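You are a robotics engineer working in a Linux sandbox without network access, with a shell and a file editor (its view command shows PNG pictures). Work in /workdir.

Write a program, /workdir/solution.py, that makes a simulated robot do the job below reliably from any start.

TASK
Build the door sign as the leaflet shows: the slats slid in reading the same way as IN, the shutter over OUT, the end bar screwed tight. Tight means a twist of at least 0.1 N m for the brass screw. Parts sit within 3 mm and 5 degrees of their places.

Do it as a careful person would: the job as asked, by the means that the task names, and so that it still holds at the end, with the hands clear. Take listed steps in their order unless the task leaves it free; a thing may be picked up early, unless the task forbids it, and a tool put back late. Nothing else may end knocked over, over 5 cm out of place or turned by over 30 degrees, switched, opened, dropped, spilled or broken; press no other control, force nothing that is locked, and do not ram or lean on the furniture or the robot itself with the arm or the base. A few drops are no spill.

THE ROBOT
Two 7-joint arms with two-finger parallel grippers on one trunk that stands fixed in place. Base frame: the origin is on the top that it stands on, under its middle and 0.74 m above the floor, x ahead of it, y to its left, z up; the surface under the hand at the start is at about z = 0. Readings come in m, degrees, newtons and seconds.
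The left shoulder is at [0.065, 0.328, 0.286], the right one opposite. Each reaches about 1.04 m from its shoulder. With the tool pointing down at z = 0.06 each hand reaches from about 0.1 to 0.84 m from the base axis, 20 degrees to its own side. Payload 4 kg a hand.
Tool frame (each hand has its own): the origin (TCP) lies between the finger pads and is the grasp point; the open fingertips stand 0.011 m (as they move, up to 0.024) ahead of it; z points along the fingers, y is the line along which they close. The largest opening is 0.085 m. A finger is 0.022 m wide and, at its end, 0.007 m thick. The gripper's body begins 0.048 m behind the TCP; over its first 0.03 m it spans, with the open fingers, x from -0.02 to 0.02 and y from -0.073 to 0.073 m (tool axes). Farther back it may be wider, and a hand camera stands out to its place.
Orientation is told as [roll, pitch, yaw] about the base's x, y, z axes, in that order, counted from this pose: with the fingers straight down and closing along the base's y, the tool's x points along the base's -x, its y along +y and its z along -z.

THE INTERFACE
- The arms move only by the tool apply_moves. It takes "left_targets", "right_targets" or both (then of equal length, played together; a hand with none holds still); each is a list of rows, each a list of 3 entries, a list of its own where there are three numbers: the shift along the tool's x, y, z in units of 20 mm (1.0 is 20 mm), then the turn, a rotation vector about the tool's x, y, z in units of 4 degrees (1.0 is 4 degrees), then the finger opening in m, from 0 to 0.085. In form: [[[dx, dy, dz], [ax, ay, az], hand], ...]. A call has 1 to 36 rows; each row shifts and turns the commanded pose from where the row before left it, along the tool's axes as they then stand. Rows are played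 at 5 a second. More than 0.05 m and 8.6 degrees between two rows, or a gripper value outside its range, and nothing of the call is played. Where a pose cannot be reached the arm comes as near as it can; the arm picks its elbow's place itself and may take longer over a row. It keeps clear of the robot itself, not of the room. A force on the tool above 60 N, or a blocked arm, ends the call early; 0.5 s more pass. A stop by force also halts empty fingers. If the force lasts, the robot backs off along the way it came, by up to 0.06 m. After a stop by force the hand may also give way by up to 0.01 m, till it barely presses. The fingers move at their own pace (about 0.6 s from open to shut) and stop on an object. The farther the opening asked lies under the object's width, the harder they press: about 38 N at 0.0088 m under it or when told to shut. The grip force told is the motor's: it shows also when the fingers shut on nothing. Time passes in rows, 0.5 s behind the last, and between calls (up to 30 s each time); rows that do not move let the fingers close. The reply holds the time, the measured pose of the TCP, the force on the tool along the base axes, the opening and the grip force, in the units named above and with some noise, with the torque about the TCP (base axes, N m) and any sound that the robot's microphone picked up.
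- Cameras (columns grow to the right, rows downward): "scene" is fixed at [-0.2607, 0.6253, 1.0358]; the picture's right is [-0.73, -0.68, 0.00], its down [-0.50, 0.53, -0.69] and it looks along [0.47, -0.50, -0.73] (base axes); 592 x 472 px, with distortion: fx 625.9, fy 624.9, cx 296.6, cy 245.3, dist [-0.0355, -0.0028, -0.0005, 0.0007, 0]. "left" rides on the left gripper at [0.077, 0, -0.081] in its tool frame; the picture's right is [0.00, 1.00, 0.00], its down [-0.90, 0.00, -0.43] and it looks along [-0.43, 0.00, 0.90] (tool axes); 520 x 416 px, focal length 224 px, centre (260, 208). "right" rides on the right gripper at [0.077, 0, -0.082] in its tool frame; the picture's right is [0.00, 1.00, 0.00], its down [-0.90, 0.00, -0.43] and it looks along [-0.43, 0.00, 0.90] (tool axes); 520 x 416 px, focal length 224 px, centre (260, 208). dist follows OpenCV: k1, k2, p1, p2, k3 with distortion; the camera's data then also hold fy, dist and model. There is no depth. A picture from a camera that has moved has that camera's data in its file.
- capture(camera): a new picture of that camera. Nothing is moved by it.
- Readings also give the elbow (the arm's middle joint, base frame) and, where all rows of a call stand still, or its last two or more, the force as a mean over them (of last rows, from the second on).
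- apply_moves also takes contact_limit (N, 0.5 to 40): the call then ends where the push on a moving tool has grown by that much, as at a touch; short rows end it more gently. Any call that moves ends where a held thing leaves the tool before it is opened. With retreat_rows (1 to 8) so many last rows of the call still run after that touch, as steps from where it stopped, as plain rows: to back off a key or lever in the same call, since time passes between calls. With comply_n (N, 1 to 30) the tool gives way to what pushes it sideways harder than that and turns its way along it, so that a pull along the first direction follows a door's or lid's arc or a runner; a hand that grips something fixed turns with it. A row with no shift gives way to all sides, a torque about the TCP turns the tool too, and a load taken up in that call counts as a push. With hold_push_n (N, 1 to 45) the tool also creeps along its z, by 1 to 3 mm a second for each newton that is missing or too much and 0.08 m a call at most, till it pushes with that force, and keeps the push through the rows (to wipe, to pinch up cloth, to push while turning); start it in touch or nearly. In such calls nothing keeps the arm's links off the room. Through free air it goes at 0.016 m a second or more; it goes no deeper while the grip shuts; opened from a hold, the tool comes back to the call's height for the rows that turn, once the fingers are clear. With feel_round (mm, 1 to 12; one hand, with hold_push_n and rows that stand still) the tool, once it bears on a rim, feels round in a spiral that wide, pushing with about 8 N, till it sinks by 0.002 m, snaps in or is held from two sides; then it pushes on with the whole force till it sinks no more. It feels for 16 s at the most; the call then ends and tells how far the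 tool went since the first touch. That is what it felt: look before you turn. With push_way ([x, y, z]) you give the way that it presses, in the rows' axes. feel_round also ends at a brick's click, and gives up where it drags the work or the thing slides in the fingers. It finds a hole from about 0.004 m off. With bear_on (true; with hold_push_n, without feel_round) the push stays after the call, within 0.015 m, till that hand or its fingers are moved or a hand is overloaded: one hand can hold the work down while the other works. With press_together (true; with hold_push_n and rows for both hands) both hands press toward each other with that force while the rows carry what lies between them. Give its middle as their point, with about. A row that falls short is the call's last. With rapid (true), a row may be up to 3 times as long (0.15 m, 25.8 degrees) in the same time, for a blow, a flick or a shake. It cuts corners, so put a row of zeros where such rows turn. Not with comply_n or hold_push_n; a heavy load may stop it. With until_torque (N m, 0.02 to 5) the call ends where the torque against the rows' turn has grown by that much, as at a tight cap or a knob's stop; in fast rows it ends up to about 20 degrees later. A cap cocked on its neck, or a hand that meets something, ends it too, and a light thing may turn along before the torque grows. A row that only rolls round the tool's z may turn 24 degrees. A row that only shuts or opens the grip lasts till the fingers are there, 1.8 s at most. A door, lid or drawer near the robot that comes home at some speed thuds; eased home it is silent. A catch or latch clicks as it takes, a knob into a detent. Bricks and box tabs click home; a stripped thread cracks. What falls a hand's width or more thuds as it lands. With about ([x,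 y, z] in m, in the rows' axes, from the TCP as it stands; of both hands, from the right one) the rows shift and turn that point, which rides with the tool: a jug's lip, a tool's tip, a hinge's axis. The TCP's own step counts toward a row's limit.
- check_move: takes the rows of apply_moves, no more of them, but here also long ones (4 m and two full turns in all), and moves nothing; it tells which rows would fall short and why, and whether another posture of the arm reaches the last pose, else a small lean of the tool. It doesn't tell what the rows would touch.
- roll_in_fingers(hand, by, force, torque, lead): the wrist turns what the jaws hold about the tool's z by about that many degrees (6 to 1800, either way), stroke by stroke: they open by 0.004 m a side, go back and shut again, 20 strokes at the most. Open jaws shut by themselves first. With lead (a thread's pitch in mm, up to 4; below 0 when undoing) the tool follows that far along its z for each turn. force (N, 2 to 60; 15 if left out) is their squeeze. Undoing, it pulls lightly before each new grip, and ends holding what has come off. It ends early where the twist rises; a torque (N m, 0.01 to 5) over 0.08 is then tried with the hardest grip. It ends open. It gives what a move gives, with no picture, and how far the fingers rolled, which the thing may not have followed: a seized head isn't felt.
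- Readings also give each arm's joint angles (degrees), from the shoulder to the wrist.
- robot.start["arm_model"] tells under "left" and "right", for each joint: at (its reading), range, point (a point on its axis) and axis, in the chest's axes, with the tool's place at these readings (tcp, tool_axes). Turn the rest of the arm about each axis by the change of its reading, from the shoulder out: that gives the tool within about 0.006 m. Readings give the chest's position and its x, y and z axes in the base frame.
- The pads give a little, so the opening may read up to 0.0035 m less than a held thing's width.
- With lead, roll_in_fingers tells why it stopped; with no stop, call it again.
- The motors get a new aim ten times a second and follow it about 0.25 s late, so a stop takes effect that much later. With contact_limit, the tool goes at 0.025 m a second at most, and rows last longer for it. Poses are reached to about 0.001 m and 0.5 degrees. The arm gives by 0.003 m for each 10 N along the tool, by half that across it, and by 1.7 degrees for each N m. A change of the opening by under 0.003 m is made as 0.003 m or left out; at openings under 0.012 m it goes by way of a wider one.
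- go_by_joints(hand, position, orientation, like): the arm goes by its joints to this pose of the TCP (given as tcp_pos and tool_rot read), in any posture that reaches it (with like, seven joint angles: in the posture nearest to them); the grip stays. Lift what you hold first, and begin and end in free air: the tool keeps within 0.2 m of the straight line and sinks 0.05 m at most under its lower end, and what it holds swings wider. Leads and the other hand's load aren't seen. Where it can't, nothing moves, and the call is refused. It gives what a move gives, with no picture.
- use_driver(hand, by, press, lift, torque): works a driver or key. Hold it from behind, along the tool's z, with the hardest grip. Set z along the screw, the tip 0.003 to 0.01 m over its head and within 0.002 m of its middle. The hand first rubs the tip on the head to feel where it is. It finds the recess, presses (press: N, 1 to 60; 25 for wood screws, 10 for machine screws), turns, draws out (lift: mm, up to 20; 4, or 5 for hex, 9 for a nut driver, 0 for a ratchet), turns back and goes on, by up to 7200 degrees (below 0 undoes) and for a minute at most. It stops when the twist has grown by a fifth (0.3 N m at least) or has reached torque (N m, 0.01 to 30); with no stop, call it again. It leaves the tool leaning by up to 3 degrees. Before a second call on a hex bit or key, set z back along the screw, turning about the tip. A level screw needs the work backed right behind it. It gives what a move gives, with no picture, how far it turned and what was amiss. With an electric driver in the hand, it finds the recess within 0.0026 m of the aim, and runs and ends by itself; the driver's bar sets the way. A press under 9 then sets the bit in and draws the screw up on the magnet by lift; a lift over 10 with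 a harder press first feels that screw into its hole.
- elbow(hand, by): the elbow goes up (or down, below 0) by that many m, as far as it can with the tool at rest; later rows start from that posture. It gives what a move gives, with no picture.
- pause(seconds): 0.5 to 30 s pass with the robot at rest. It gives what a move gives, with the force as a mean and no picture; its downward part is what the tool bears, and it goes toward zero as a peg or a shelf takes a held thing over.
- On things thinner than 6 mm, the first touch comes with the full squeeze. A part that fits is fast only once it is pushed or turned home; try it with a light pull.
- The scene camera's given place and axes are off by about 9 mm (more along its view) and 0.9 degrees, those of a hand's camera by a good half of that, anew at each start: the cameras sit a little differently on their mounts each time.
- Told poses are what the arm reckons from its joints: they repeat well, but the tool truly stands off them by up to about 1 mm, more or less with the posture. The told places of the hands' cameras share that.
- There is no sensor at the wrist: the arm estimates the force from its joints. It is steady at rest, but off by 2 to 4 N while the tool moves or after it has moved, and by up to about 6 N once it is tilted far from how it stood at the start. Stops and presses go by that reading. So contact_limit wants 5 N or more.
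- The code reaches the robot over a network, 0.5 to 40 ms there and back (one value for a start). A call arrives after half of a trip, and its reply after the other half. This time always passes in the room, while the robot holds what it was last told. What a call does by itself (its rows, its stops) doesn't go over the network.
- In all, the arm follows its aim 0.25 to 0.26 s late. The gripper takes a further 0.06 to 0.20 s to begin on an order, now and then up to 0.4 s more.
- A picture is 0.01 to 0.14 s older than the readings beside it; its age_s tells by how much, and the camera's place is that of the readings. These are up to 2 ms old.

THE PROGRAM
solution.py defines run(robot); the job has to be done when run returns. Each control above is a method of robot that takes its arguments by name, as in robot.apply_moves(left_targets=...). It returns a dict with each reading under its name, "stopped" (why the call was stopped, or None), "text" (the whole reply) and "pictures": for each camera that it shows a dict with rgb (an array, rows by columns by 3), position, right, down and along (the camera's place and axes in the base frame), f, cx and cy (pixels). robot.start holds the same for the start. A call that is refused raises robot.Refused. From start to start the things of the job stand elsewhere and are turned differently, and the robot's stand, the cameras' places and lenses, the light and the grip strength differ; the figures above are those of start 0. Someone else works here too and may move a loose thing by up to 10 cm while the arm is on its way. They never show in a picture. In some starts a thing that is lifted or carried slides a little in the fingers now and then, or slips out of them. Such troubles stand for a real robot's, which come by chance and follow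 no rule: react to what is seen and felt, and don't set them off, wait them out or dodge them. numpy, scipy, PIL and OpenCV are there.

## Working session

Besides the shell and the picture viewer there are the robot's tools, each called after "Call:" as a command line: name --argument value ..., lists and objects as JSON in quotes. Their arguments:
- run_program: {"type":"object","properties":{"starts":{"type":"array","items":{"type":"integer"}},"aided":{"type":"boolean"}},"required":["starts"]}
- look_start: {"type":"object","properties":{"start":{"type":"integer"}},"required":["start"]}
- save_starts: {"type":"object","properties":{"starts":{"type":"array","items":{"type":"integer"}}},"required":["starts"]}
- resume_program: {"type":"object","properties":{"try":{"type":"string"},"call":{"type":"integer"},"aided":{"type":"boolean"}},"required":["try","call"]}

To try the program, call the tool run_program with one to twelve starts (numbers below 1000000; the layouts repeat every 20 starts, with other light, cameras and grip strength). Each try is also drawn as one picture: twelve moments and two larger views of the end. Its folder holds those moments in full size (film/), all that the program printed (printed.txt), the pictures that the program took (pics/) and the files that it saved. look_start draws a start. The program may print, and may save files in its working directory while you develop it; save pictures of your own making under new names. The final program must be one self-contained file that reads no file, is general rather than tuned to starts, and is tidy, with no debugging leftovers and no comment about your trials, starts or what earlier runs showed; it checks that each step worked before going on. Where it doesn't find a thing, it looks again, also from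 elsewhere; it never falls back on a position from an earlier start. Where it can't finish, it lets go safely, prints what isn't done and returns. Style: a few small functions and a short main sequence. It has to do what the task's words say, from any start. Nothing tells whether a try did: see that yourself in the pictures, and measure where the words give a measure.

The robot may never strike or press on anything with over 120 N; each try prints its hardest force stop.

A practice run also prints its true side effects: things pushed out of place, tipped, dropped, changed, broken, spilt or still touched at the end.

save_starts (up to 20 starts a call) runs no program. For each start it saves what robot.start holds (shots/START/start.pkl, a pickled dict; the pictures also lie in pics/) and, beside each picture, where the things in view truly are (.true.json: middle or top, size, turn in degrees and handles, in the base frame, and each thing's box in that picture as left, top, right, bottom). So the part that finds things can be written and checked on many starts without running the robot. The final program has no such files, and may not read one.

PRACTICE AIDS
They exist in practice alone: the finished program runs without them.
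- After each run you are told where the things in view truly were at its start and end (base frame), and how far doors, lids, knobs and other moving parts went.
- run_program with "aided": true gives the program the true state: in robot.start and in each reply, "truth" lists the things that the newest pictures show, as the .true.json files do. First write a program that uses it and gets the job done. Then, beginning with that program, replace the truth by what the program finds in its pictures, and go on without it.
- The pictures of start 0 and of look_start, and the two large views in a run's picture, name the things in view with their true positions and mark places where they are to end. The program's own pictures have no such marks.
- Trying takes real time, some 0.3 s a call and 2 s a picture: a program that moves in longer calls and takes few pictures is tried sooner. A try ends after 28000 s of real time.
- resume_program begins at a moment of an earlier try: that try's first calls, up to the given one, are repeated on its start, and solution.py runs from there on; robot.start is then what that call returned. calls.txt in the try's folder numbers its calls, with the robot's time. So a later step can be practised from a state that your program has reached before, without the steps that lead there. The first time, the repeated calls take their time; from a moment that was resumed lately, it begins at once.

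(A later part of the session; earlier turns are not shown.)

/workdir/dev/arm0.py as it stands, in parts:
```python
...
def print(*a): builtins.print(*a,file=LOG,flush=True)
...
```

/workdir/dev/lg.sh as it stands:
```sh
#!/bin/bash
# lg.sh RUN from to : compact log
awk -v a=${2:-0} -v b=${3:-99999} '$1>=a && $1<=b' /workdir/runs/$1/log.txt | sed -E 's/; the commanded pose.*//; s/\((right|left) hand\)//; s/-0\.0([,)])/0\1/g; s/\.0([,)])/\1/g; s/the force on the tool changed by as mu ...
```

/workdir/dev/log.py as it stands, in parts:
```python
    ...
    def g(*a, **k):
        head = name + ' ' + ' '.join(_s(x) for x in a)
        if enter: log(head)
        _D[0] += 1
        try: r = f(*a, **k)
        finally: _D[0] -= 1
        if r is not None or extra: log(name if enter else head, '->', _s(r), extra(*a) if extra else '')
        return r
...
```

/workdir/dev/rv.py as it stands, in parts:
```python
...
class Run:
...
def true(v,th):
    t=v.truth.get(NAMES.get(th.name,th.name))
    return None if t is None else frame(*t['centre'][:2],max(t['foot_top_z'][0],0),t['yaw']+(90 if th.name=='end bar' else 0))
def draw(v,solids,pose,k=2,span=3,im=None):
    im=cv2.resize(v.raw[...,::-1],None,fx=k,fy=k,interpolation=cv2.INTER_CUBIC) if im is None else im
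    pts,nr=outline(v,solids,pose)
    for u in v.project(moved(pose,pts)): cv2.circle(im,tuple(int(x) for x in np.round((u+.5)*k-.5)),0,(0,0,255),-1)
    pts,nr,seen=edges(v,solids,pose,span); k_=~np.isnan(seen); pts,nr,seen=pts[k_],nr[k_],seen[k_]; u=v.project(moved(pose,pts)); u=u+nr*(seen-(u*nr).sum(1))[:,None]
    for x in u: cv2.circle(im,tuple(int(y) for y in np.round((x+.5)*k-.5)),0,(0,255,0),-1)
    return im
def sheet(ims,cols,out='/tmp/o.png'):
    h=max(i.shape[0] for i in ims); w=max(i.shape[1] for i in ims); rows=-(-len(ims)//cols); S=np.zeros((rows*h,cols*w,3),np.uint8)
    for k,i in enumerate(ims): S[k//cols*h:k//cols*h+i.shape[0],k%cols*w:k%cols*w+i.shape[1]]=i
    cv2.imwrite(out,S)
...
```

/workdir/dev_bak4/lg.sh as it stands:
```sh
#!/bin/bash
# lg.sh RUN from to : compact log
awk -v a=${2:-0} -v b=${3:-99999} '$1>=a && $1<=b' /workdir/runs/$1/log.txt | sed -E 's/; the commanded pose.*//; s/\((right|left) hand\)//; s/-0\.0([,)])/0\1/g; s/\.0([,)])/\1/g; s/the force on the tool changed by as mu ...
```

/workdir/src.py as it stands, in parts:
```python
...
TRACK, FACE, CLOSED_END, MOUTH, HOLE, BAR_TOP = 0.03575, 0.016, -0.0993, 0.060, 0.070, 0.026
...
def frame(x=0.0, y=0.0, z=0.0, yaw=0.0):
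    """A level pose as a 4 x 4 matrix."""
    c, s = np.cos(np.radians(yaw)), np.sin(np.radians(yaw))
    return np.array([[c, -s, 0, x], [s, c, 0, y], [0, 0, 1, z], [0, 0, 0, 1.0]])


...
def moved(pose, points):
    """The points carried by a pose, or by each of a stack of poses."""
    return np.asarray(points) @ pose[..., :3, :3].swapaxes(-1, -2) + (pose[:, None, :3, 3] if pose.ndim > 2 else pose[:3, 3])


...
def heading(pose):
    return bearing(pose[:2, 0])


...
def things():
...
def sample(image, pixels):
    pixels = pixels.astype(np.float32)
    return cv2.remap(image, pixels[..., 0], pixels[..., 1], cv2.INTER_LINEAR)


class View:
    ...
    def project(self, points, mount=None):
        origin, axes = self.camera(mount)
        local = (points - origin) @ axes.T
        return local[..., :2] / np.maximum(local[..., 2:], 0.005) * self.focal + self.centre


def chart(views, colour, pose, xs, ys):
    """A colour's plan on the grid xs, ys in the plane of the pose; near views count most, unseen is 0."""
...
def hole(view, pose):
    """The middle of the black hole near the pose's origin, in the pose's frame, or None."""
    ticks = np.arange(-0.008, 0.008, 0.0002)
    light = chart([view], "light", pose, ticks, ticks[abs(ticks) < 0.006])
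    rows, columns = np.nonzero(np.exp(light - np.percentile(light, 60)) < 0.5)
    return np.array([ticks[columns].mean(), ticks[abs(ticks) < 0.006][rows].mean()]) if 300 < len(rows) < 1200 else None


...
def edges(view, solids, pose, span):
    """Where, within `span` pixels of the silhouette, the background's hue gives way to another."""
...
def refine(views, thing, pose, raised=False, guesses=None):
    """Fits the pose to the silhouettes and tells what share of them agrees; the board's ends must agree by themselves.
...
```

```bash
cd /workdir; python3 - <<'E'
import sys; sys.path.insert(0,'dev')
from rv import *
T=things(); R=Run('023_start0'); v=R[195]; B=T[0]
for P in (true(v,B), v.poses['board']):
    p,s=refine([v],B,P); print(s,(np.linalg.inv(true(v,B))@p)[:3,3]*1e3, heading(p))
for span in (10,6,3,2):
    pts,nr,seen=edges(v,B.solids,p,span); g=(v.project(moved(p,pts))*nr).sum(1)-seen; e=abs(pts[:,0])>.114
    print(span,g[e][::6],'far',g[~e&(pts[:,1]<0)][::10],'near',g[~e&(pts[:,1]>0)][::10])
im=draw(v,B.solids,p,3,3); cv2.imwrite('/tmp/o.png',im[120*3:330*3,190*3:])
E
```

```text
0.8688524590163934 [ 0.4 -0.9  0. ] -88.22646024826474
0.8760330578512396 [ 0.4 -0.9  0. ] -88.22315973193776
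10 [0.8 0.5 0.5 0.5 0.  1.8] far [ 0.5  1.5 -0.2  3.8  4. ] near [nan 7.  9.2]
6 [0.8 0.5 0.5 0.5 0.  0.2] far [ 0.5  1.5 -0.2  3.8  4. ] near [nan nan 6.8]
3 [0.5 0.8 0.5 0.5 0.  0.2 1.5] far [ 0.5  1.5 -0.2  3.8  nan] near [nan 0.5 0.2]
2 [0.5 1.2 0.2 0.2 0.2 0.5 1.2] far [0.5 0.5 0.5 0.5 0. ] near [nan 0.5 0.2 1. ]
```

View /tmp/o.png

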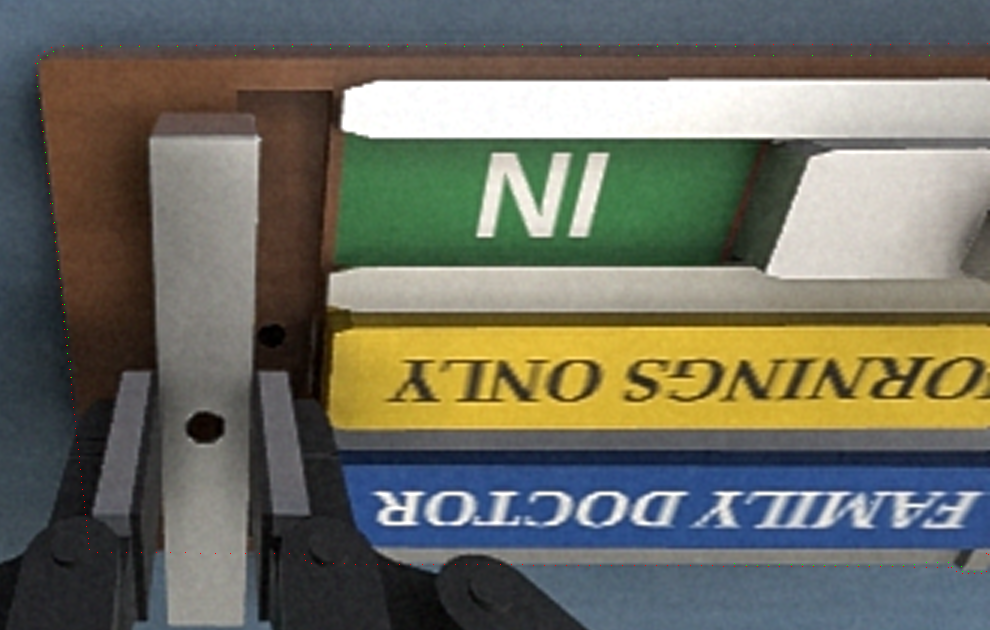

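Call:
run_program --starts '[0,3,8,9,11,15]' --aided true

```text
start 0: the program ran to its end; ended at 810 s after 492 calls; force stops 0; side effects: none; picture: runs/024_start0/film.png
truly, at the start (base frame, m): door sign board middle [0.21, 0.083, 0.012], turned -88.0 degrees; name slat middle [0.468, 0.16, 0.006], turned -90.0 degrees; hours slat middle [0.373, 0.062, 0.006], turned 118.0 degrees; shutter middle [0.34, -0.152, 0.011], turned 117.0 degrees; end bar middle [0.478, -0.025, 0.008], turned 7.0 degrees; brass screw middle [0.382, 0.208, 0.004], turned 147.0 degrees; screw holder middle [0.418, -0.135, 0.009], turned -90.0 degrees; leaflet middle [0.632, 0.07, 0.133], turned -90.0 degrees; cross screwdriver middle [0.218, 0.29, 0.015], turned -156.0 degrees; letter c middle [0.441, 0.401, 0.008], turned -104.0 degrees; mug middle [0.65, -0.31, 0.048], turned 130.0 degrees; letter e middle [0.433, 0.48, 0.008], turned -84.0 degrees; letter i middle [0.441, 0.56, 0.008], turned -110.0 degrees
truly, at the end (base frame, m): door sign board middle [0.155, 0.119, 0.012], turned -78.0 degrees; name slat middle [0.186, 0.146, 0.022], turned -78.0 degrees; hours slat middle [0.151, 0.139, 0.022], turned -78.0 degrees; shutter middle [0.108, 0.171, 0.027], turned 102.0 degrees; end bar middle [0.168, 0.051, 0.021], turned -78.0 degrees; cross screwdriver middle [0.218, 0.29, 0.015], turned -156.0 degrees; name board middle [0.298, 0.68, 0.013], turned -90.0 degrees; letter e middle [0.433, 0.48, 0.008], turned -84.0 degrees; letter i middle [0.441, 0.56, 0.008], turned -110.0 degrees; letter a middle [0.433, 0.64, 0.008], turned -80.0 degrees
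Stopped: the end bar could not be brought to the board. Not done: set the end bar, put in the screw, tighten the screw

start 3: the program ran to its end; ended at 381 s after 198 calls; force stops 0; side effects: none; picture: runs/024_start3/film.png
truly, at the start (base frame, m): door sign board middle [0.171, 0.112, 0.012], turned -99.0 degrees; name slat middle [0.422, 0.196, 0.006], turned -89.0 degrees; hours slat middle [0.323, 0.123, 0.006], turned -89.0 degrees; shutter middle [0.401, -0.046, 0.011], turned 158.0 degrees; end bar middle [0.282, -0.24, 0.008], turned -100.0 degrees; brass screw middle [0.324, -0.079, 0.004], turned -169.0 degrees; leaflet middle [0.57, 0.134, 0.133], turned -92.0 degrees; letter c middle [0.391, 0.401, 0.008], turned -104.0 degrees; letter e middle [0.383, 0.48, 0.008], turned -84.0 degrees; screw holder middle [0.368, -0.135, 0.009], turned -90.0 degrees; cross screwdriver middle [0.227, 0.342, 0.015], turned 176.0 degrees; insulating tape middle [0.61, 0.51, 0.01], turned 90.0 degrees; letter i middle [0.391, 0.56, 0.008], turned -110.0 degrees; mug middle [0.6, -0.31, 0.048], turned 130.0 degrees; letter a middle [0.383, 0.64, 0.008], turned -80.0 degrees
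truly, at the end (base frame, m): door sign board middle [0.175, 0.128, 0.012], turned -99.0 degrees; hours slat middle [0.323, 0.123, 0.006], turned -89.0 degrees; shutter middle [0.401, -0.046, 0.011], turned 158.0 degrees; end bar middle [0.282, -0.24, 0.008], turned -100.0 degrees; brass screw middle [0.324, -0.079, 0.004], turned -169.0 degrees; cross screwdriver middle [0.227, 0.342, 0.015], turned 176.0 degrees; name board middle [0.248, 0.68, 0.013], turned -90.0 degrees; letter e middle [0.383, 0.48, 0.008], turned -84.0 degrees; letter i middle [0.391, 0.56, 0.008], turned -110.0 degrees; letter c middle [0.391, 0.401, 0.008], turned -104.0 degrees
Stopped: the name slat is not slid home. Not done: slide in the name slat, slide in the hours slat, slide the shutter over OUT, set the end bar, put in the screw, tighten the screw

start 8: the program ran to its end; ended at 200 s after 90 calls; force stops 0; side effects: none; picture: runs/024_start8/film.png
truly, at the start (base frame, m): door sign board middle [0.237, 0.114, 0.012], turned -44.0 degrees; name slat middle [0.489, 0.055, 0.006], turned 87.0 degrees; hours slat middle [0.431, 0.213, 0.006], turned -93.0 degrees; shutter middle [0.178, -0.135, 0.011], turned 107.0 degrees; end bar middle [0.327, -0.24, 0.008], turned -143.0 degrees; brass screw middle [0.404, -0.043, 0.004], turned -77.0 degrees; leaflet middle [0.635, 0.096, 0.133], turned -90.0 degrees; letter c middle [0.441, 0.401, 0.008], turned -104.0 degrees; screw holder middle [0.418, -0.135, 0.009], turned -90.0 degrees; cross screwdriver middle [0.268, 0.346, 0.015], turned -145.0 degrees; letter e middle [0.433, 0.48, 0.008], turned -84.0 degrees; letter i middle [0.441, 0.56, 0.008], turned -110.0 degrees; insulating tape middle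 [0.66, 0.51, 0.01], turned 90.0 degrees; mug middle [0.65, -0.31, 0.048], turned 130.0 degrees
truly, at the end (base frame, m): door sign board middle [0.236, 0.115, 0.012], turned -43.0 degrees; hours slat middle [0.431, 0.213, 0.006], turned -93.0 degrees; shutter middle [0.178, -0.135, 0.011], turned 107.0 degrees; end bar middle [0.327, -0.24, 0.008], turned -143.0 degrees; brass screw middle [0.404, -0.043, 0.004], turned -77.0 degrees; cross screwdriver middle [0.268, 0.346, 0.015], turned -145.0 degrees; name board middle [0.298, 0.68, 0.013], turned -90.0 degrees; letter e middle [0.433, 0.48, 0.008], turned -84.0 degrees; letter c middle [0.441, 0.401, 0.008], turned -104.0 degrees
Stopped: the name slat is not slid home. Not done: slide in the name slat, slide in the hours slat, slide the shutter over OUT, set the end bar, put in the screw, tighten the screw

start 9: the program ran to its end; ended at 340 s after 158 calls; force stops 0; side effects: none; picture: runs/024_start9/film.png
truly, at the start (base frame, m): door sign board middle [0.2, 0.006, 0.012], turned 59.0 degrees; name slat middle [0.465, 0.142, 0.006], turned 104.0 degrees; hours slat middle [0.383, 0.068, 0.006], turned -89.0 degrees; shutter middle [0.28, -0.307, 0.011], turned 117.0 degrees; end bar middle [0.48, -0.132, 0.008], turned 12.0 degrees; brass screw middle [0.442, 0.002, 0.004], turned 28.0 degrees; mug middle [0.65, -0.36, 0.048], turned 130.0 degrees; cross screwdriver middle [0.295, 0.234, 0.015], turned 180.0 degrees; leaflet middle [0.632, 0.02, 0.133], turned -90.0 degrees; screw holder middle [0.418, -0.185, 0.009], turned -90.0 degrees; letter c middle [0.441, 0.351, 0.008], turned -104.0 degrees; light switch rocker middle [0.736, -0.35, 0.553], turned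 to 7.0 degrees (shut -7.0, open 7.0); letter e middle [0.433, 0.43, 0.008], turned -84.0 degrees; letter i middle [0.441, 0.51, 0.008], turned -110.0 degrees
truly, at the end (base frame, m): door sign board middle [0.199, 0.006, 0.012], turned 45.0 degrees; name slat middle [0.159, 0.017, 0.022], turned 45.0 degrees; hours slat middle [0.383, 0.068, 0.006], turned -89.0 degrees; shutter middle [0.28, -0.307, 0.011], turned 117.0 degrees; end bar middle [0.48, -0.132, 0.008], turned 12.0 degrees; brass screw middle [0.442, 0.002, 0.004], turned 28.0 degrees; name board middle [0.298, 0.63, 0.013], turned -90.0 degrees; cross screwdriver middle [0.295, 0.234, 0.015], turned 180.0 degrees; letter a middle [0.433, 0.59, 0.008], turned -80.0 degrees; letter e middle [0.433, 0.43, 0.008], turned -84.0 degrees; letter i middle [0.441, 0.51, 0.008], turned -110.0 degrees
truly, parts that move: light switch rocker turns from -7 (shut) to 7 (open) degrees: 7 at the start, 7 to 7 on the way, 7 at the end
Stopped: the name slat is not slid home. Not done: slide in the name slat, slide in the hours slat, slide the shutter over OUT, set the end bar, put in the screw, tighten the screw

start 11: the program ran to its end; ended at 364 s after 199 calls; force stops 0; side effects: none; picture: runs/024_start11/film.png
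truly, at the start (base frame, m): door sign board middle [0.243, 0.131, 0.012], turned -104.0 degrees; name slat middle [0.462, 0.129, 0.006], turned -86.0 degrees; hours slat middle [0.373, 0.165, 0.006], turned -99.0 degrees; shutter middle [0.307, -0.108, 0.011], turned -82.0 degrees; end bar middle [0.335, -0.227, 0.008], turned 145.0 degrees; brass screw middle [0.543, -0.194, 0.004], turned 66.0 degrees; cross screwdriver middle [0.381, 0.303, 0.015], turned 178.0 degrees; screw holder middle [0.418, -0.135, 0.009], turned -90.0 degrees; letter c middle [0.441, 0.401, 0.008], turned -104.0 degrees; leaflet middle [0.623, 0.075, 0.133], turned -92.0 degrees; letter e middle [0.433, 0.48, 0.008], turned -84.0 degrees; letter i middle [0.441, 0.56, 0.008], turned -110.0 degrees; mug middle [0.65, -0.31, 0.048], turned 130.0 degrees; insulating tape middle [0.66, 0.51, 0.01], turned 90.0 degrees
truly, at the end (base frame, m): door sign board middle [0.421, 0.228, 0.023], turned -92.0 degrees; name slat middle [0.456, 0.108, 0.024], turned -91.0 degrees; shutter middle [0.307, -0.108, 0.011], turned -82.0 degrees; end bar middle [0.335, -0.227, 0.008], turned 145.0 degrees
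Stopped: the board is not to be found. Not done: slide in the name slat, slide in the hours slat, slide the shutter over OUT, set the end bar, put in the screw, tighten the screw

start 15: the program ran to its end; ended at 217 s after 90 calls; force stops 0; side effects: none; picture: runs/024_start15/film.png
truly, at the start (base frame, m): door sign board middle [0.224, 0.078, 0.012], turned 8.0 degrees; name slat middle [0.478, 0.155, 0.006], turned -92.0 degrees; hours slat middle [0.41, 0.179, 0.006], turned -85.0 degrees; shutter middle [0.2, -0.055, 0.011], turned 170.0 degrees; end bar middle [0.245, -0.205, 0.008], turned 25.0 degrees; brass screw middle [0.317, -0.045, 0.004], turned 71.0 degrees; letter c middle [0.441, 0.401, 0.008], turned -104.0 degrees; leaflet middle [0.621, 0.033, 0.133], turned -89.0 degrees; screw holder middle [0.418, -0.135, 0.009], turned -90.0 degrees; letter e middle [0.433, 0.48, 0.008], turned -84.0 degrees; cross screwdriver middle [0.271, 0.269, 0.015], turned -155.0 degrees; insulating tape middle [0.66, 0.51, 0.01], turned 90.0 degrees; letter i middle [0.441, 0.56, 0.008], turned -110.0 degrees; mug middle [0.65, -0.31, 0.048], turned 130.0 degrees; letter a middle [0.433, 0.64, 0.008], turned -80.0 degrees
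truly, at the end (base frame, m): door sign board middle [0.224, 0.078, 0.012], turned 8.0 degrees; name slat middle [0.199, 0.111, 0.022], turned 8.0 degrees; hours slat middle [0.41, 0.179, 0.006], turned -85.0 degrees; shutter middle [0.2, -0.055, 0.011], turned 170.0 degrees; end bar middle [0.245, -0.205, 0.008], turned 25.0 degrees; name board middle [0.298, 0.68, 0.013], turned -90.0 degrees; cross screwdriver middle [0.271, 0.269, 0.015], turned -155.0 degrees; letter e middle [0.433, 0.48, 0.008], turned -84.0 degrees; letter c middle [0.441, 0.401, 0.008], turned -104.0 degrees
Stopped: the name slat is not slid home. Not done: slide in the name slat, slide in the hours slat, slide the shutter over OUT, set the end bar, put in the screw, tighten the screw
```

```bash
cd /workdir; for s in 8 15 9 3; do echo "== $s"; dev/lg.sh 024_start$s 60 400 | grep -E "push_home|inspect|END|!" | tail -7 | cut -c1-130; done; python3 - <<'E'
import sys; sys.path.insert(0,'dev')
from rv import *
T=things()
for s in (8,15):
    R=Run('024_start%d'%s); v=R[list(R.index)[-1]]; xs=np.arange(0.0393,0.08,0.001)
    print(''.join(str(min(int(a*10),9)) for a in chart([v],'blue',v.poses['board']@frame(0,TRACK,FACE+.008),xs,[-0.0095,-0.008,0.008,0.0095]).mean(0)))
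E
```

```text
== 8
73 171 push_home name slat 0.03575 0.0548
80 179 inspect 0.0593 0.03575 -> v80 na(-20,36.1,22,-1)
80 179 push_home -> 0.0548 
80 179 push_home name slat 0.03575 0.0548
87 188 inspect 0.0593 0.03575 -> v87 na(-20,36.1,22,-1)
87 188 push_home -> 0.0548 
90 200 END na(-20,36.1,22,-1)
== 15
80 190 inspect 0.0593 0.03575 -> v80 na(-20.2,36.2,22,0) sh(-42.3,-128.4,11,162) sc(75,-134.7,4,63)
80 190 push_home -> 0.0558 
80 190 push_home name slat 0.03575 0.0558
87 205 inspect 0.0593 0.03575 -> v87 na(-20.2,36.2,22,0) sh(-42.3,-128.4,11,162) sc(75,-134.7,4,63)
87 205 push_home -> 0.0548 
90 217 ! r wanted (60,-505,220,-180) at (57.7,-503.9,215.2,179.5) w85.3 None [-8, -32, 52, 136, 27, 67, -137]
90 217 END na(-20.2,36.2,22,0) sh(-42.3,-128.4,11,162) sc(75,-134.7,4,63)
== 9
141 303 push_home name slat 0.03575 0.0558
148 316 inspect 0.0593 0.03575 -> v148 na(-20.5,36.1,22,0)
148 316 push_home -> 0.0553 
148 316 push_home name slat 0.03575 0.0553
155 328 inspect 0.0593 0.03575 -> v155 na(-20.5,36.1,22,0)
155 328 push_home -> 0.0553 
158 340 END na(-20.5,36.1,22,0)
== 3
164 318 ! r wanted (198.4,48,41.9,81) at (199.3,48.1,49.9,80.9) w24.8 None [59, 36, -14, 114, 16, 31, -4]
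167 323 ! r wanted (193,8.6,66.8,80.9) at (192.4,8.1,59.2,81) w24.8 None [57, 32, -15, 121, 16, 29, -3]
173 334 inspect 0.07 0 -> v173 ho(-18.2,147,6,10)
186 354 ! r wanted (199.4,47.8,38.9,81) at (199.6,47.8,48.7,80.9) w24.8 None [60, 36, -14, 115, 17, 30, -5]
189 360 ! r wanted (193.4,8.3,66.9,80.9) at (192.8,8.1,58.7,80.9) w24.8 None [58, 32, -15, 121, 17, 29, -4]
195 370 inspect 0.07 0 -> v195 ho(-18.2,147,6,10)
198 381 END ho(-18.2,147,6,10)
99999999999999844441000000000000000000000
99999999999999964444000000000000000000000
```

```bash
cd /workdir; dev/lg.sh 024_start11 60 400 | grep -vE "locate \[v.*OK|confirm.*OK|route" | head -60 | cut -c1-150
```

```text
62 154 ! r wanted (253.7,16.8,41.9,76.4) at (253.1,18.6,47.6,76.3) w24.8 None [56, 36, -6, 115, 7, 30, 9]
63 154 follow [v63] OK s0.88 (243.3,131.6,0,-103.6) true(0.7,-0.1,12,-0.4) tilt0
63 154 steady R v63 NO [[0.25, 0.91], [-2.5, 0.97], [-4.5, 0.94], [-5.75, 0.96], [-6.75, 0.95]] true(0,-0.4,1.3,-0.3) tilt 0
64 157 put_aside R
64 157 carry R (453.3,101.6,0,-90)
65 159 ! r wanted (243.7,-20.3,66.2,76.3) at (243.5,-19.1,60.6,76.3) w24.8 None [54, 31, -7, 121, 7, 28, 10]
65 159 carry OK 
65 159 lower R (453.3,101.6,0,-90)
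67 165 ! r wanted (453.3,104.4,28.2,90) at (453.7,105,31.6,89.8) w24.8 stopped in row 6 : TOUCH
71 169 follow [v71] OK s0.85 (243.5,130.9,0,-103.8) true(0.1,-0.5,12,-0.2) tilt0
71 169 inspect 0.07 0 -> v71 ho(-64.4,117.9,6,5)
71 169 start_in_track name slat 0.03575 0.0015
71 169 fetch name slat [(145.3,35.8,45.5,180)]
71 169 pick R name slat (0,0,28,180)
78 177 pick OK 
78 177 carry R (239.9,-33.2,18.1,-103.8)
80 184 carry OK 
81 184 steady R v81 OK [[-0.25, 0.93], [0, 1.0], [0, 0.99], [0, 1.0], [0, 0.97]] true(0.9,-0.5,5,-0.2) tilt 0
81 184 fetch -> [R,(145.3,35.8,17.5,0)] 
85 189 follow [v85] OK s0.90 (244.2,143.4,0,-102.1) true(0.4,-0.1,13,0.1) tilt0
85 189 steady R v85 OK [[-0.25, 0.94], [0, 1.0], [0, 0.99], [0, 1.0], [0, 0.97]] true(0.2,0.2,6.3,-0.2) tilt 0
87 192 follow [v87] OK s0.84 (245.2,155.4,0,-100.6) true(0.5,-0.1,13,0.6) tilt0
87 192 steady R v87 OK [[-0.25, 0.94], [0, 1.0], [0, 0.99], [0, 1.0], [0, 0.88]] true(0.1,0,6,0.4) tilt 0
89 194 follow [v89] OK s0.90 (245.5,166.8,0,-99.2) true(-0.3,0.5,13,0.2) tilt0
89 194 steady R v89 OK [[-0.25, 0.94], [0, 1.0], [0, 0.99], [0, 0.99], [0, 0.96]] true(0.6,0.1,5.4,0.5) tilt 0
90 197 put_aside R
90 197 carry R (455.5,106.8,0,-90)
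92 203 carry OK 
92 203 lower R (455.5,106.8,0,-90)
94 205 ! r wanted (455.5,106.7,27.7,90) at (456.2,108.7,48.6,90.1) w25.2 stopped in row 4 : TOUCH
98 210 follow [v98] NO s0.11 (245.5,166.8,0,-99.2) true(-88.5,163.5,23,7.2) tilt7
98 210 find board
99 213 ! r wanted (245.5,166.8,200,69.5) at (243,168.2,194.9,69.5) w85.2 None [65, 36, -9, 77, 6, 68, -5]
105 219 locate [v102,v105] board [0.245, 0.167] 0.25 0.22 False NO (245.5,166.8,0,-99.2) true(-88.5,163.5,23,7.2) tilt7
114 232 locate [v108,v111,v114] board [0.245, 0.267] 0.25 0.22 False NO (245.5,166.8,0,-99.2) true(-88.5,163.5,23,7.2) tilt7
123 244 locate [v117,v120,v123] board [0.345, 0.167] 0.25 0.22 False NO (245.5,166.8,0,-99.2) true(-88.5,163.5,23,7.2) tilt7
132 257 locate [v126,v129,v132] board [0.145, 0.167] 0.25 0.22 False NO (245.5,166.8,0,-99.2) true(-88.5,163.5,23,7.2) tilt7
141 269 locate [v135,v138,v141] board [0.245, 0.067] 0.25 0.22 False NO (245.5,166.8,0,-99.2) true(-88.5,163.5,23,7.2) tilt7
144 277 ! r wanted (60,-505,220,-180) at (55.2,-503.3,217.4,179.3) w85.2 None [-2, -37, 52, 136, 30, 71, -144]
155 293 locate [v149,v152,v155] board [0.445, 0.367] 0.25 0.22 False NO (245.5,166.8,0,-99.2) true(-88.5,163.5,23,7.2) tilt7
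164 307 locate [v158,v161,v164] board [0.445, -0.033] 0.25 0.22 False NO (245.5,166.8,0,-99.2) true(-88.5,163.5,23,7.2) tilt7
170 317 locate [v167,v170] board [0.245, 0.467] 0.25 0.22 False NO (245.5,166.8,0,-99.2) true(-88.5,163.5,23,7.2) tilt7
176 329 locate [v173,v176] board [-0.055, 0.167] 0.25 0.22 False NO (245.5,166.8,0,-99.2) true(-88.5,163.5,23,7.2) tilt7
186 346 locate [v180,v183,v186] board [0.245, -0.133] 0.25 0.22 False NO (245.5,166.8,0,-99.2) true(-88.5,163.5,23,7.2) tilt7
195 361 locate [v189,v192,v195] board [-0.055, -0.133] 0.25 0.22 False NO (245.5,166.8,0,-99.2) true(-88.5,163.5,23,7.2) tilt7
196 362 ! l wanted (-7.2,58.2,220,-13.9) at (-41.5,-94.8,204.2,10) w85.2 None [75, 30, -42, 96, 22, 63, -134]
197 362 ! l wanted (18,160.1,220,-13.9) at (-41.7,-95,203.7,10) w85.2 None [75, 30, -42, 96, 22, 63, -134]
199 364 ! l wanted (60,505,220,180) at (-41.8,-94.9,203.7,10) w85.2 None [75, 30, -42, 96, 22, 63, -134]
199 364 END na(118.7,39.2,24,1) ho(66.1,-30.7,6,-18)
```

```bash
cd /workdir; dev/lg.sh 024_start11 55 63 | cut -c1-170; grep -A0 -E "^ *(5[7-9]|6[0-4])\b" runs/024_start11/calls.txt | cut -c1-250; dev/lg.sh 024_start3 66 125 | grep -vE "locate \[v.*OK|confirm.*slat OK|route|pick" | cut -c1-150 | head -40
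```

```text
56 141 confirm v56 name slat OK s0.93 (460.6,129.6,0,-86.2) true(0.6,0.4,6,0.2) tilt0
56 141 pick OK 
56 141 carry R (239.4,-35.6,16.9,-103.7)
56 141 route [[0, -8, 0, 0, 0.0],True]
58 148 carry OK 
59 148 confirm v59 board OK s0.80 (243,131.2,0,-103.6) true(0.2,0,12,-0.4) tilt0
59 148 steady R v59 OK [[-0.25, 0.91], [0, 1.0], [0, 0.99], [0, 1.0], [0, 0.98]] true(0.1,0.2,5.6,-0.4) tilt 0
59 148 fetch -> [R,(145.3,35.8,16.8,0)] 
62 154 ! r wanted (253.7,16.8,41.9,76.4) at (253.1,18.6,47.6,76.3) w24.8 None [56, 36, -6, 115, 7, 30, 9]
63 154 follow [v63] OK s0.88 (243.3,131.6,0,-103.6) true(0.7,-0.1,12,-0.4) tilt0
63 154 steady R v63 NO [[0.25, 0.91], [-2.5, 0.97], [-4.5, 0.94], [-5.75, 0.96], [-6.75, 0.95]] true(0,-0.4,1.3,-0.3) tilt 0
57 143.4 s apply_moves
58 148.3 s apply_moves
59 148.3 s capture
60 149.8 s apply_moves
61 151.1 s apply_moves
62 153.6 s apply_moves
63 153.7 s capture
64 157.4 s apply_moves
70 160 carry R (191.3,0.4,17.5,-98.9)
72 168 carry OK 
73 168 confirm v73 board OK s0.65 (181.6,163,0,-99.2) true(35.6,-1,12,0.2) tilt0
73 168 steady R v73 OK [[-0.25, 0.91], [0, 1.0], [0, 0.97], [0, 0.99], [0, 0.95]] true(-0.1,-0.3,5.1,0.2) tilt 0
73 168 fetch -> [R,(145.3,35.8,16.8,0)] 
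76 173 ! r wanted (198.2,48.1,40.6,80.8) at (200.1,47.8,47.7,80.8) w24.8 None [62, 36, -11, 114, 14, 30, -2]
77 173 follow [v77] OK s0.78 (181.1,163.4,0,-99) true(35.9,-0.5,12,0) tilt0
77 173 steady R v77 NO [[0, 0.9], [2.25, 0.98], [0.75, 0.95], [-1.75, 0.93], [-4.25, 0.9]] true(-0.5,-0.3,5.6,0.2) tilt 3
78 176 ! r wanted (193.9,8.3,47.7,80.8) at (194.3,12.7,45,80.8 p2) w24.8 None [61, 34, -11, 122, 14, 24, -2]
78 176 put_aside R
78 176 carry R (421.1,193.4,0,-90)
79 178 ! r wanted (194.3,12.7,67.6,80.8 p2) at (193.1,8.6,60,80.8) w24.8 None [60, 32, -12, 120, 14, 29, -1]
79 178 carry OK 
79 178 lower R (421.1,193.4,0,-90)
85 189 follow [v85] OK s0.71 (181.6,164.2,0,-99.2) true(36.8,-0.7,12,0.2) tilt0
85 189 inspect 0.07 0 -> v85 ho(-18.2,147,6,10)
85 189 start_in_track name slat 0.03575 0.0015
85 189 fetch name slat [(145.3,35.8,45.5,180)]
92 196 carry R (191.2,0.4,16.3,-99.2)
94 204 carry OK 
95 204 confirm v95 board OK s0.65 (181.2,163.1,0,-99) true(35.7,-0.6,12,0) tilt0
95 204 steady R v95 OK [[-0.25, 0.93], [0, 1.0], [0, 0.97], [0, 0.99], [0, 0.94]] true(0,-0.3,5.2,0.3) tilt 0
95 204 fetch -> [R,(145.3,35.8,17.5,0)] 
98 209 ! r wanted (198.7,49.1,42.3,81) at (198.8,48.4,50.5,81.1) w24.8 None [62, 36, -10, 115, 13, 30, -1]
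99 209 follow [v99] OK s0.79 (181.2,163.6,0,-99) true(36.1,-0.6,12,0) tilt0
99 209 steady R v99 OK [[-0.25, 0.93], [0.25, 0.99], [0, 0.97], [-0.25, 0.98], [-0.75, 0.92]] true(-0.2,0,5.7,-0.1) tilt 1
100 212 put_aside R
100 212 carry R (421.2,193.6,0,-90)
101 214 ! r wanted (192.5,8.9,68.2,81.1) at (192.3,8.6,60.7,81.1) w24.8 None [61, 31, -11, 121, 13, 28, 0]
101 214 carry OK 
101 214 lower R (421.2,193.6,0,-90)
107 225 follow [v107] OK s0.67 (180.5,162.6,0,-98.9) true(35.1,-0.1,12,-0.1) tilt0
107 225 inspect 0.07 0 -> v107 ho(-18.2,147,6,10)
107 225 start_in_track name slat 0.03575 0.0002
107 225 fetch name slat [(145.3,35.8,44.2,180)]
114 233 carry R (191.3,-0.2,16.9,-98.9)
116 240 carry OK 
117 240 confirm v117 board OK s0.68 (181.1,163.1,0,-99) true(35.6,-0.6,12,0) tilt0
117 240 steady R v117 OK [[-0.25, 0.9], [0, 0.99], [0, 0.97], [0, 0.99], [0, 0.94]] true(0.2,-0.6,5.8,0.3) tilt 0
117 240 fetch -> [R,(145.3,35.8,16.2,0)] 
```

```bash
cd /workdir; dev/lg.sh 024_start3 49 64 | grep -E "board|follow|inspect" | cut -c1-150;  dev/lg.sh 024_start0 150 400 | grep -vE "locate \[v[0-9]*\] .*OK|confirm.*(bar|shutter) OK|route|pick|lower|put_aside" | cut -c1-170 | head -60
```

```text
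49 111 locate [v40] board [0.17, 0.112] 0.15 0.05 OK (167.7,120,0,-98.9) true(7.4,4.5,12,-0.1) tilt0
49 111 locate [v42] board [0.168, 0.12] 0.15 0.05 OK (167.7,105.5,0,-98.9) true(-7,2.2,12,-0.1) tilt0
49 111 locate [v44] board [0.168, 0.105] 0.15 0.05 OK (167.5,117.4,0,-98.8) true(4.8,4.3,12,-0.2) tilt0
49 111 locate [v47] board [0.167, 0.117] 0.15 0.05 OK (177.9,112.4,0,-98.9) true(1.4,-6.7,12,-0.1) tilt0
49 111 locate [v49] board [0.178, 0.112] 0.15 0.05 OK (164.7,116.5,0,-99.1) true(3.5,6.9,12,0.1) tilt0
49 111 pick R board (0,0,38.7,180)
51 135 locate [v51] board [0.171, 0.112] 0.13 OK (170.7,111.9,0,-98.9) true(-0.2,0.3,12,-0.1) tilt0
51 135 confirm v51 board OK s0.80 (170.7,111.8,0,-98.9) true(-0.2,0.3,12,-0.1) tilt0
53 137 confirm v53 board OK s0.98 (171.2,112.5,0,-98.8) true(0.6,-0.1,12,-0.2) tilt0
56 141 confirm v56 board OK s0.80 (172.7,113.3,0,-99.2) true(1.4,-0.5,12,0.2) tilt0
61 146 follow [v61] OK s0.81 (181,162.8,0,-98.9) true(35.3,-0.5,12,-0.1) tilt0
63 148 follow [v63] OK s0.76 (180.9,163.8,0,-98.9) true(36.2,-0.3,12,-0.1) tilt0
63 148 inspect 0 0 -> v63 ho(-18.2,147,6,10)
150 295 confirm v150 hours slat OK s0.67 (369.8,59.6,0,117.8) true(1.1,-0.9,6,0.2) tilt0
150 295 carry R (192.6,-43.7,17.8,-77)
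152 302 carry OK 
153 302 confirm v153 board OK s0.83 (157,112.1,0,-77.1) true(0.1,0,12,0.1) tilt0
153 302 steady R v153 NO [[0, 0.94], [-2.25, 0.98], [-3.25, 0.94], [-3.75, 0.95], [-4.25, 0.82]] true(0.5,0.5,2.8,0.2) tilt 0
153 302 carry R (367,52.1,0,-120)
155 307 carry OK 
157 310 ! r wanted (366.8,51.7,27.3,60) at (366.5,52.1,29.5,60.3) w24.9 stopped in row 6 : TOUCH
161 313 confirm v161 hours slat OK s0.87 (367.5,52.3,0,-119.7) true(1,-1.1,6,-0.3) tilt0
163 315 confirm v163 hours slat OK s0.83 (367.2,52,0,-119.7) true(0.6,-1.1,6,-0.3) tilt0
166 318 confirm v166 hours slat OK s0.68 (368,51.9,0,-119.7) true(0.4,-0.9,6,-0.3) tilt0
166 318 carry R (192.7,-43.9,17.2,-77.1)
168 324 carry OK 
169 324 confirm v169 board OK s0.80 (157,111.9,0,-76.9) true(-0.1,0,12,-0.1) tilt0
169 324 steady R v169 OK [[-0.5, 0.95], [0, 0.99], [0, 0.94], [0, 0.98], [0, 0.95]] true(0.7,-0.7,6,0.2) tilt 0
169 324 fetch -> [R,(145.3,0,16.8,0)] 
173 329 follow [v173] OK s0.89 (157.2,112.4,0,-77.1) true(0.4,-0.3,12,0.1) tilt0
173 329 steady R v173 OK [[-0.25, 0.96], [0, 0.99], [0, 0.95], [0, 0.98], [0, 0.96]] true(0.6,-0.3,6.1,0.2) tilt 0
175 332 push_home hours slat 0 0.1887
188 366 follow [v188] OK s0.81 (157,114.9,0,-77.1) true(-0.3,-1,12,0.1) tilt0
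188 366 inspect 0.0593 0 -> v188 na(-20.3,36.5,22,0) ho(-20.4,0.6,22,0)
188 366 push_home -> 0.0603 
188 366 start_in_track shutter -0.03575 0.0008
188 366 fetch shutter [(105.5,-35.8,44.8,180)]
200 394 carry R (149.1,-10.7,17.8,102.9)
202 399 carry OK 
203 399 confirm v203 board OK s0.89 (156.2,115.2,0,-77.2) true(0.2,-0.3,12,0.2) tilt0
203 399 steady R v203 OK [[0, 0.97], [0, 0.85], [-0.25, 0.86], [6.25, 0.3], [-0.25, 0.94]] true(0.6,0.2,11.1,0) tilt 0
203 399 fetch -> [R,(105.5,-35.8,16.8,180)] 
207 403 follow [v207] OK s0.87 (155.5,118.5,0,-77.1) true(3.5,-0.3,12,0.1) tilt0
207 403 steady R v207 OK [[0, 0.95], [0, 0.85], [0, 0.87], [6.75, 0.37], [-0.25, 0.97]] true(0.4,-0.4,10.9,-0.1) tilt 0
209 406 push_home shutter -0.03575 0.1227
217 418 follow [v217] OK s0.97 (155.2,119.3,0,-77.8) true(0.3,-0.2,12,-0.2) tilt0
217 418 inspect -0.0203 -0.03575 -> v217 na(-20.9,36.1,22,0) ho(-20.4,0.2,22,0) sh(-60.8,-36.1,27,180)
217 418 push_home -> -0.0198 
217 418 set_bar end bar
217 418 fetch end bar [(70,0,51.9,-90),(70,0,51.9,90)]
224 427 carry R (172.4,36,17.1,12.2)
226 432 carry OK 
227 432 confirm v227 board OK s0.83 (153.7,118.5,0,-77.8) true(-0.2,1.4,12,-0.2) tilt0
227 432 steady R v227 OK [[0, 0.69], [-6, 0.1], [0.25, 0.88], [2, 0.14], [0, 0.71]] true(-1.2,0.4,8.1,-0.3) tilt 0
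227 432 fetch -> [R,(70,0,15.7,90)] 
230 436 feel 0.07 0 0.034
234 441 ! r wanted (168.5,50.1,46,12.2) at (168.7,49.3,53.4,12.3) w0.0 stopped in row 6 : TOUCH
235 442 feel -> 0.02938 
235 442 fetch end bar [(70,0,51.9,-90),(70,0,51.9,90)]
235 442 detour end bar [(70,0,51.9,-90),(70,0,51.9,90)] -> [0.4491,L,(0,0,33.2,0),(303.7,58.5,0,-90)] 
246 463 ! l wanted (168.6,50.7,46.6,12.5) at (167.8,51.8,50.1,12.2) w31.3 stopped in row 7 : TOUCH
247 464 find end bar
256 475 follow [v250,v253,v256] OK s0.73 (154.7,119.2,0,-77.6) true(0.2,0.3,12,-0.4) tilt0
256 475 locate [v250,v253,v256] end bar [0.169, 0.051] 0.25 0.22 True OK (173.4,51.3,14.6,12.4 p-4) true(-5.8,0.9,6,0.6 p4) tilt3
256 475 detour end bar [(70,0,51.9,-90),(70,0,51.9,90)] -> [0.3059,L,(0,0,33.2,0),(304.7,59.2,0,-90)] 
261 482 ! l wanted (171.1,51.3,48.1,12.6 p-4) at (171.3,50.6,50.8,12.6 p-4) w31.3 stopped in row 7 : TOUCH
262 484 find end bar
271 494 follow [v265,v268,v271] OK s0.79 (154.9,119.4,0,-77.6) true(0.4,0,12,-0.4) tilt0
271 494 locate [v265,v268,v271] end bar [0.169, 0.051] 0.25 0.22 True OK (173,51.4,15.6,12.6 p-4) true(-5.4,0.7,5,0.4 p4) tilt3
271 494 detour end bar [(70,0,51.9,-90),(70,0,51.9,90)] -> [0.3025,L,(0,0,33.2,0),(304.9,59.4,0,-90)] 
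279 506 find end bar
288 516 follow [v282,v285,v288] OK s0.82 (154.8,119.3,0,-77.7) true(0.3,0.2,12,-0.3) tilt0
288 516 locate [v282,v285,v288] end bar [0.17, 0.051] 0.25 0.22 True OK (172.8,51.1,15.7,12.2 p-4) true(-5.3,-0.1,5,-0.2 p4) tilt3
```

```bash
cd /workdir; python3 - <<'E'
import sys; sys.path.insert(0,'dev')
from rv import *
T=things(); ims=[]; np.set_printoptions(precision=2)
for name,n,ref in (('024_start0',227,None),('023_start0',195,192)):
    R=Run(name); v=R[n]; B,s=refine([v],T[0],v.poses['board']); ticks=np.arange(-.01,.01,.00007)
    for P in (B@frame(HOLE,0,.0103,90), v.tool@v.d['held']@frame(z=.016)):
        g=moved(P,np.stack([*np.meshgrid(ticks,ticks),np.zeros((len(ticks),len(ticks)))],-1))
        im=np.clip(sample(v.raw[...,::-1].copy(),v.project(g))*2.0,0,255).astype(np.uint8); im[143,::4]=im[::4,143]=(0,255,255); ims.append(im)
        h=hole(v,P); print(n,None if h is None else h*1e3)
sheet(ims,4)
E
```

```text
227 None
227 [-0.26  0.23]
195 None
195 [0.05 0.02]
```

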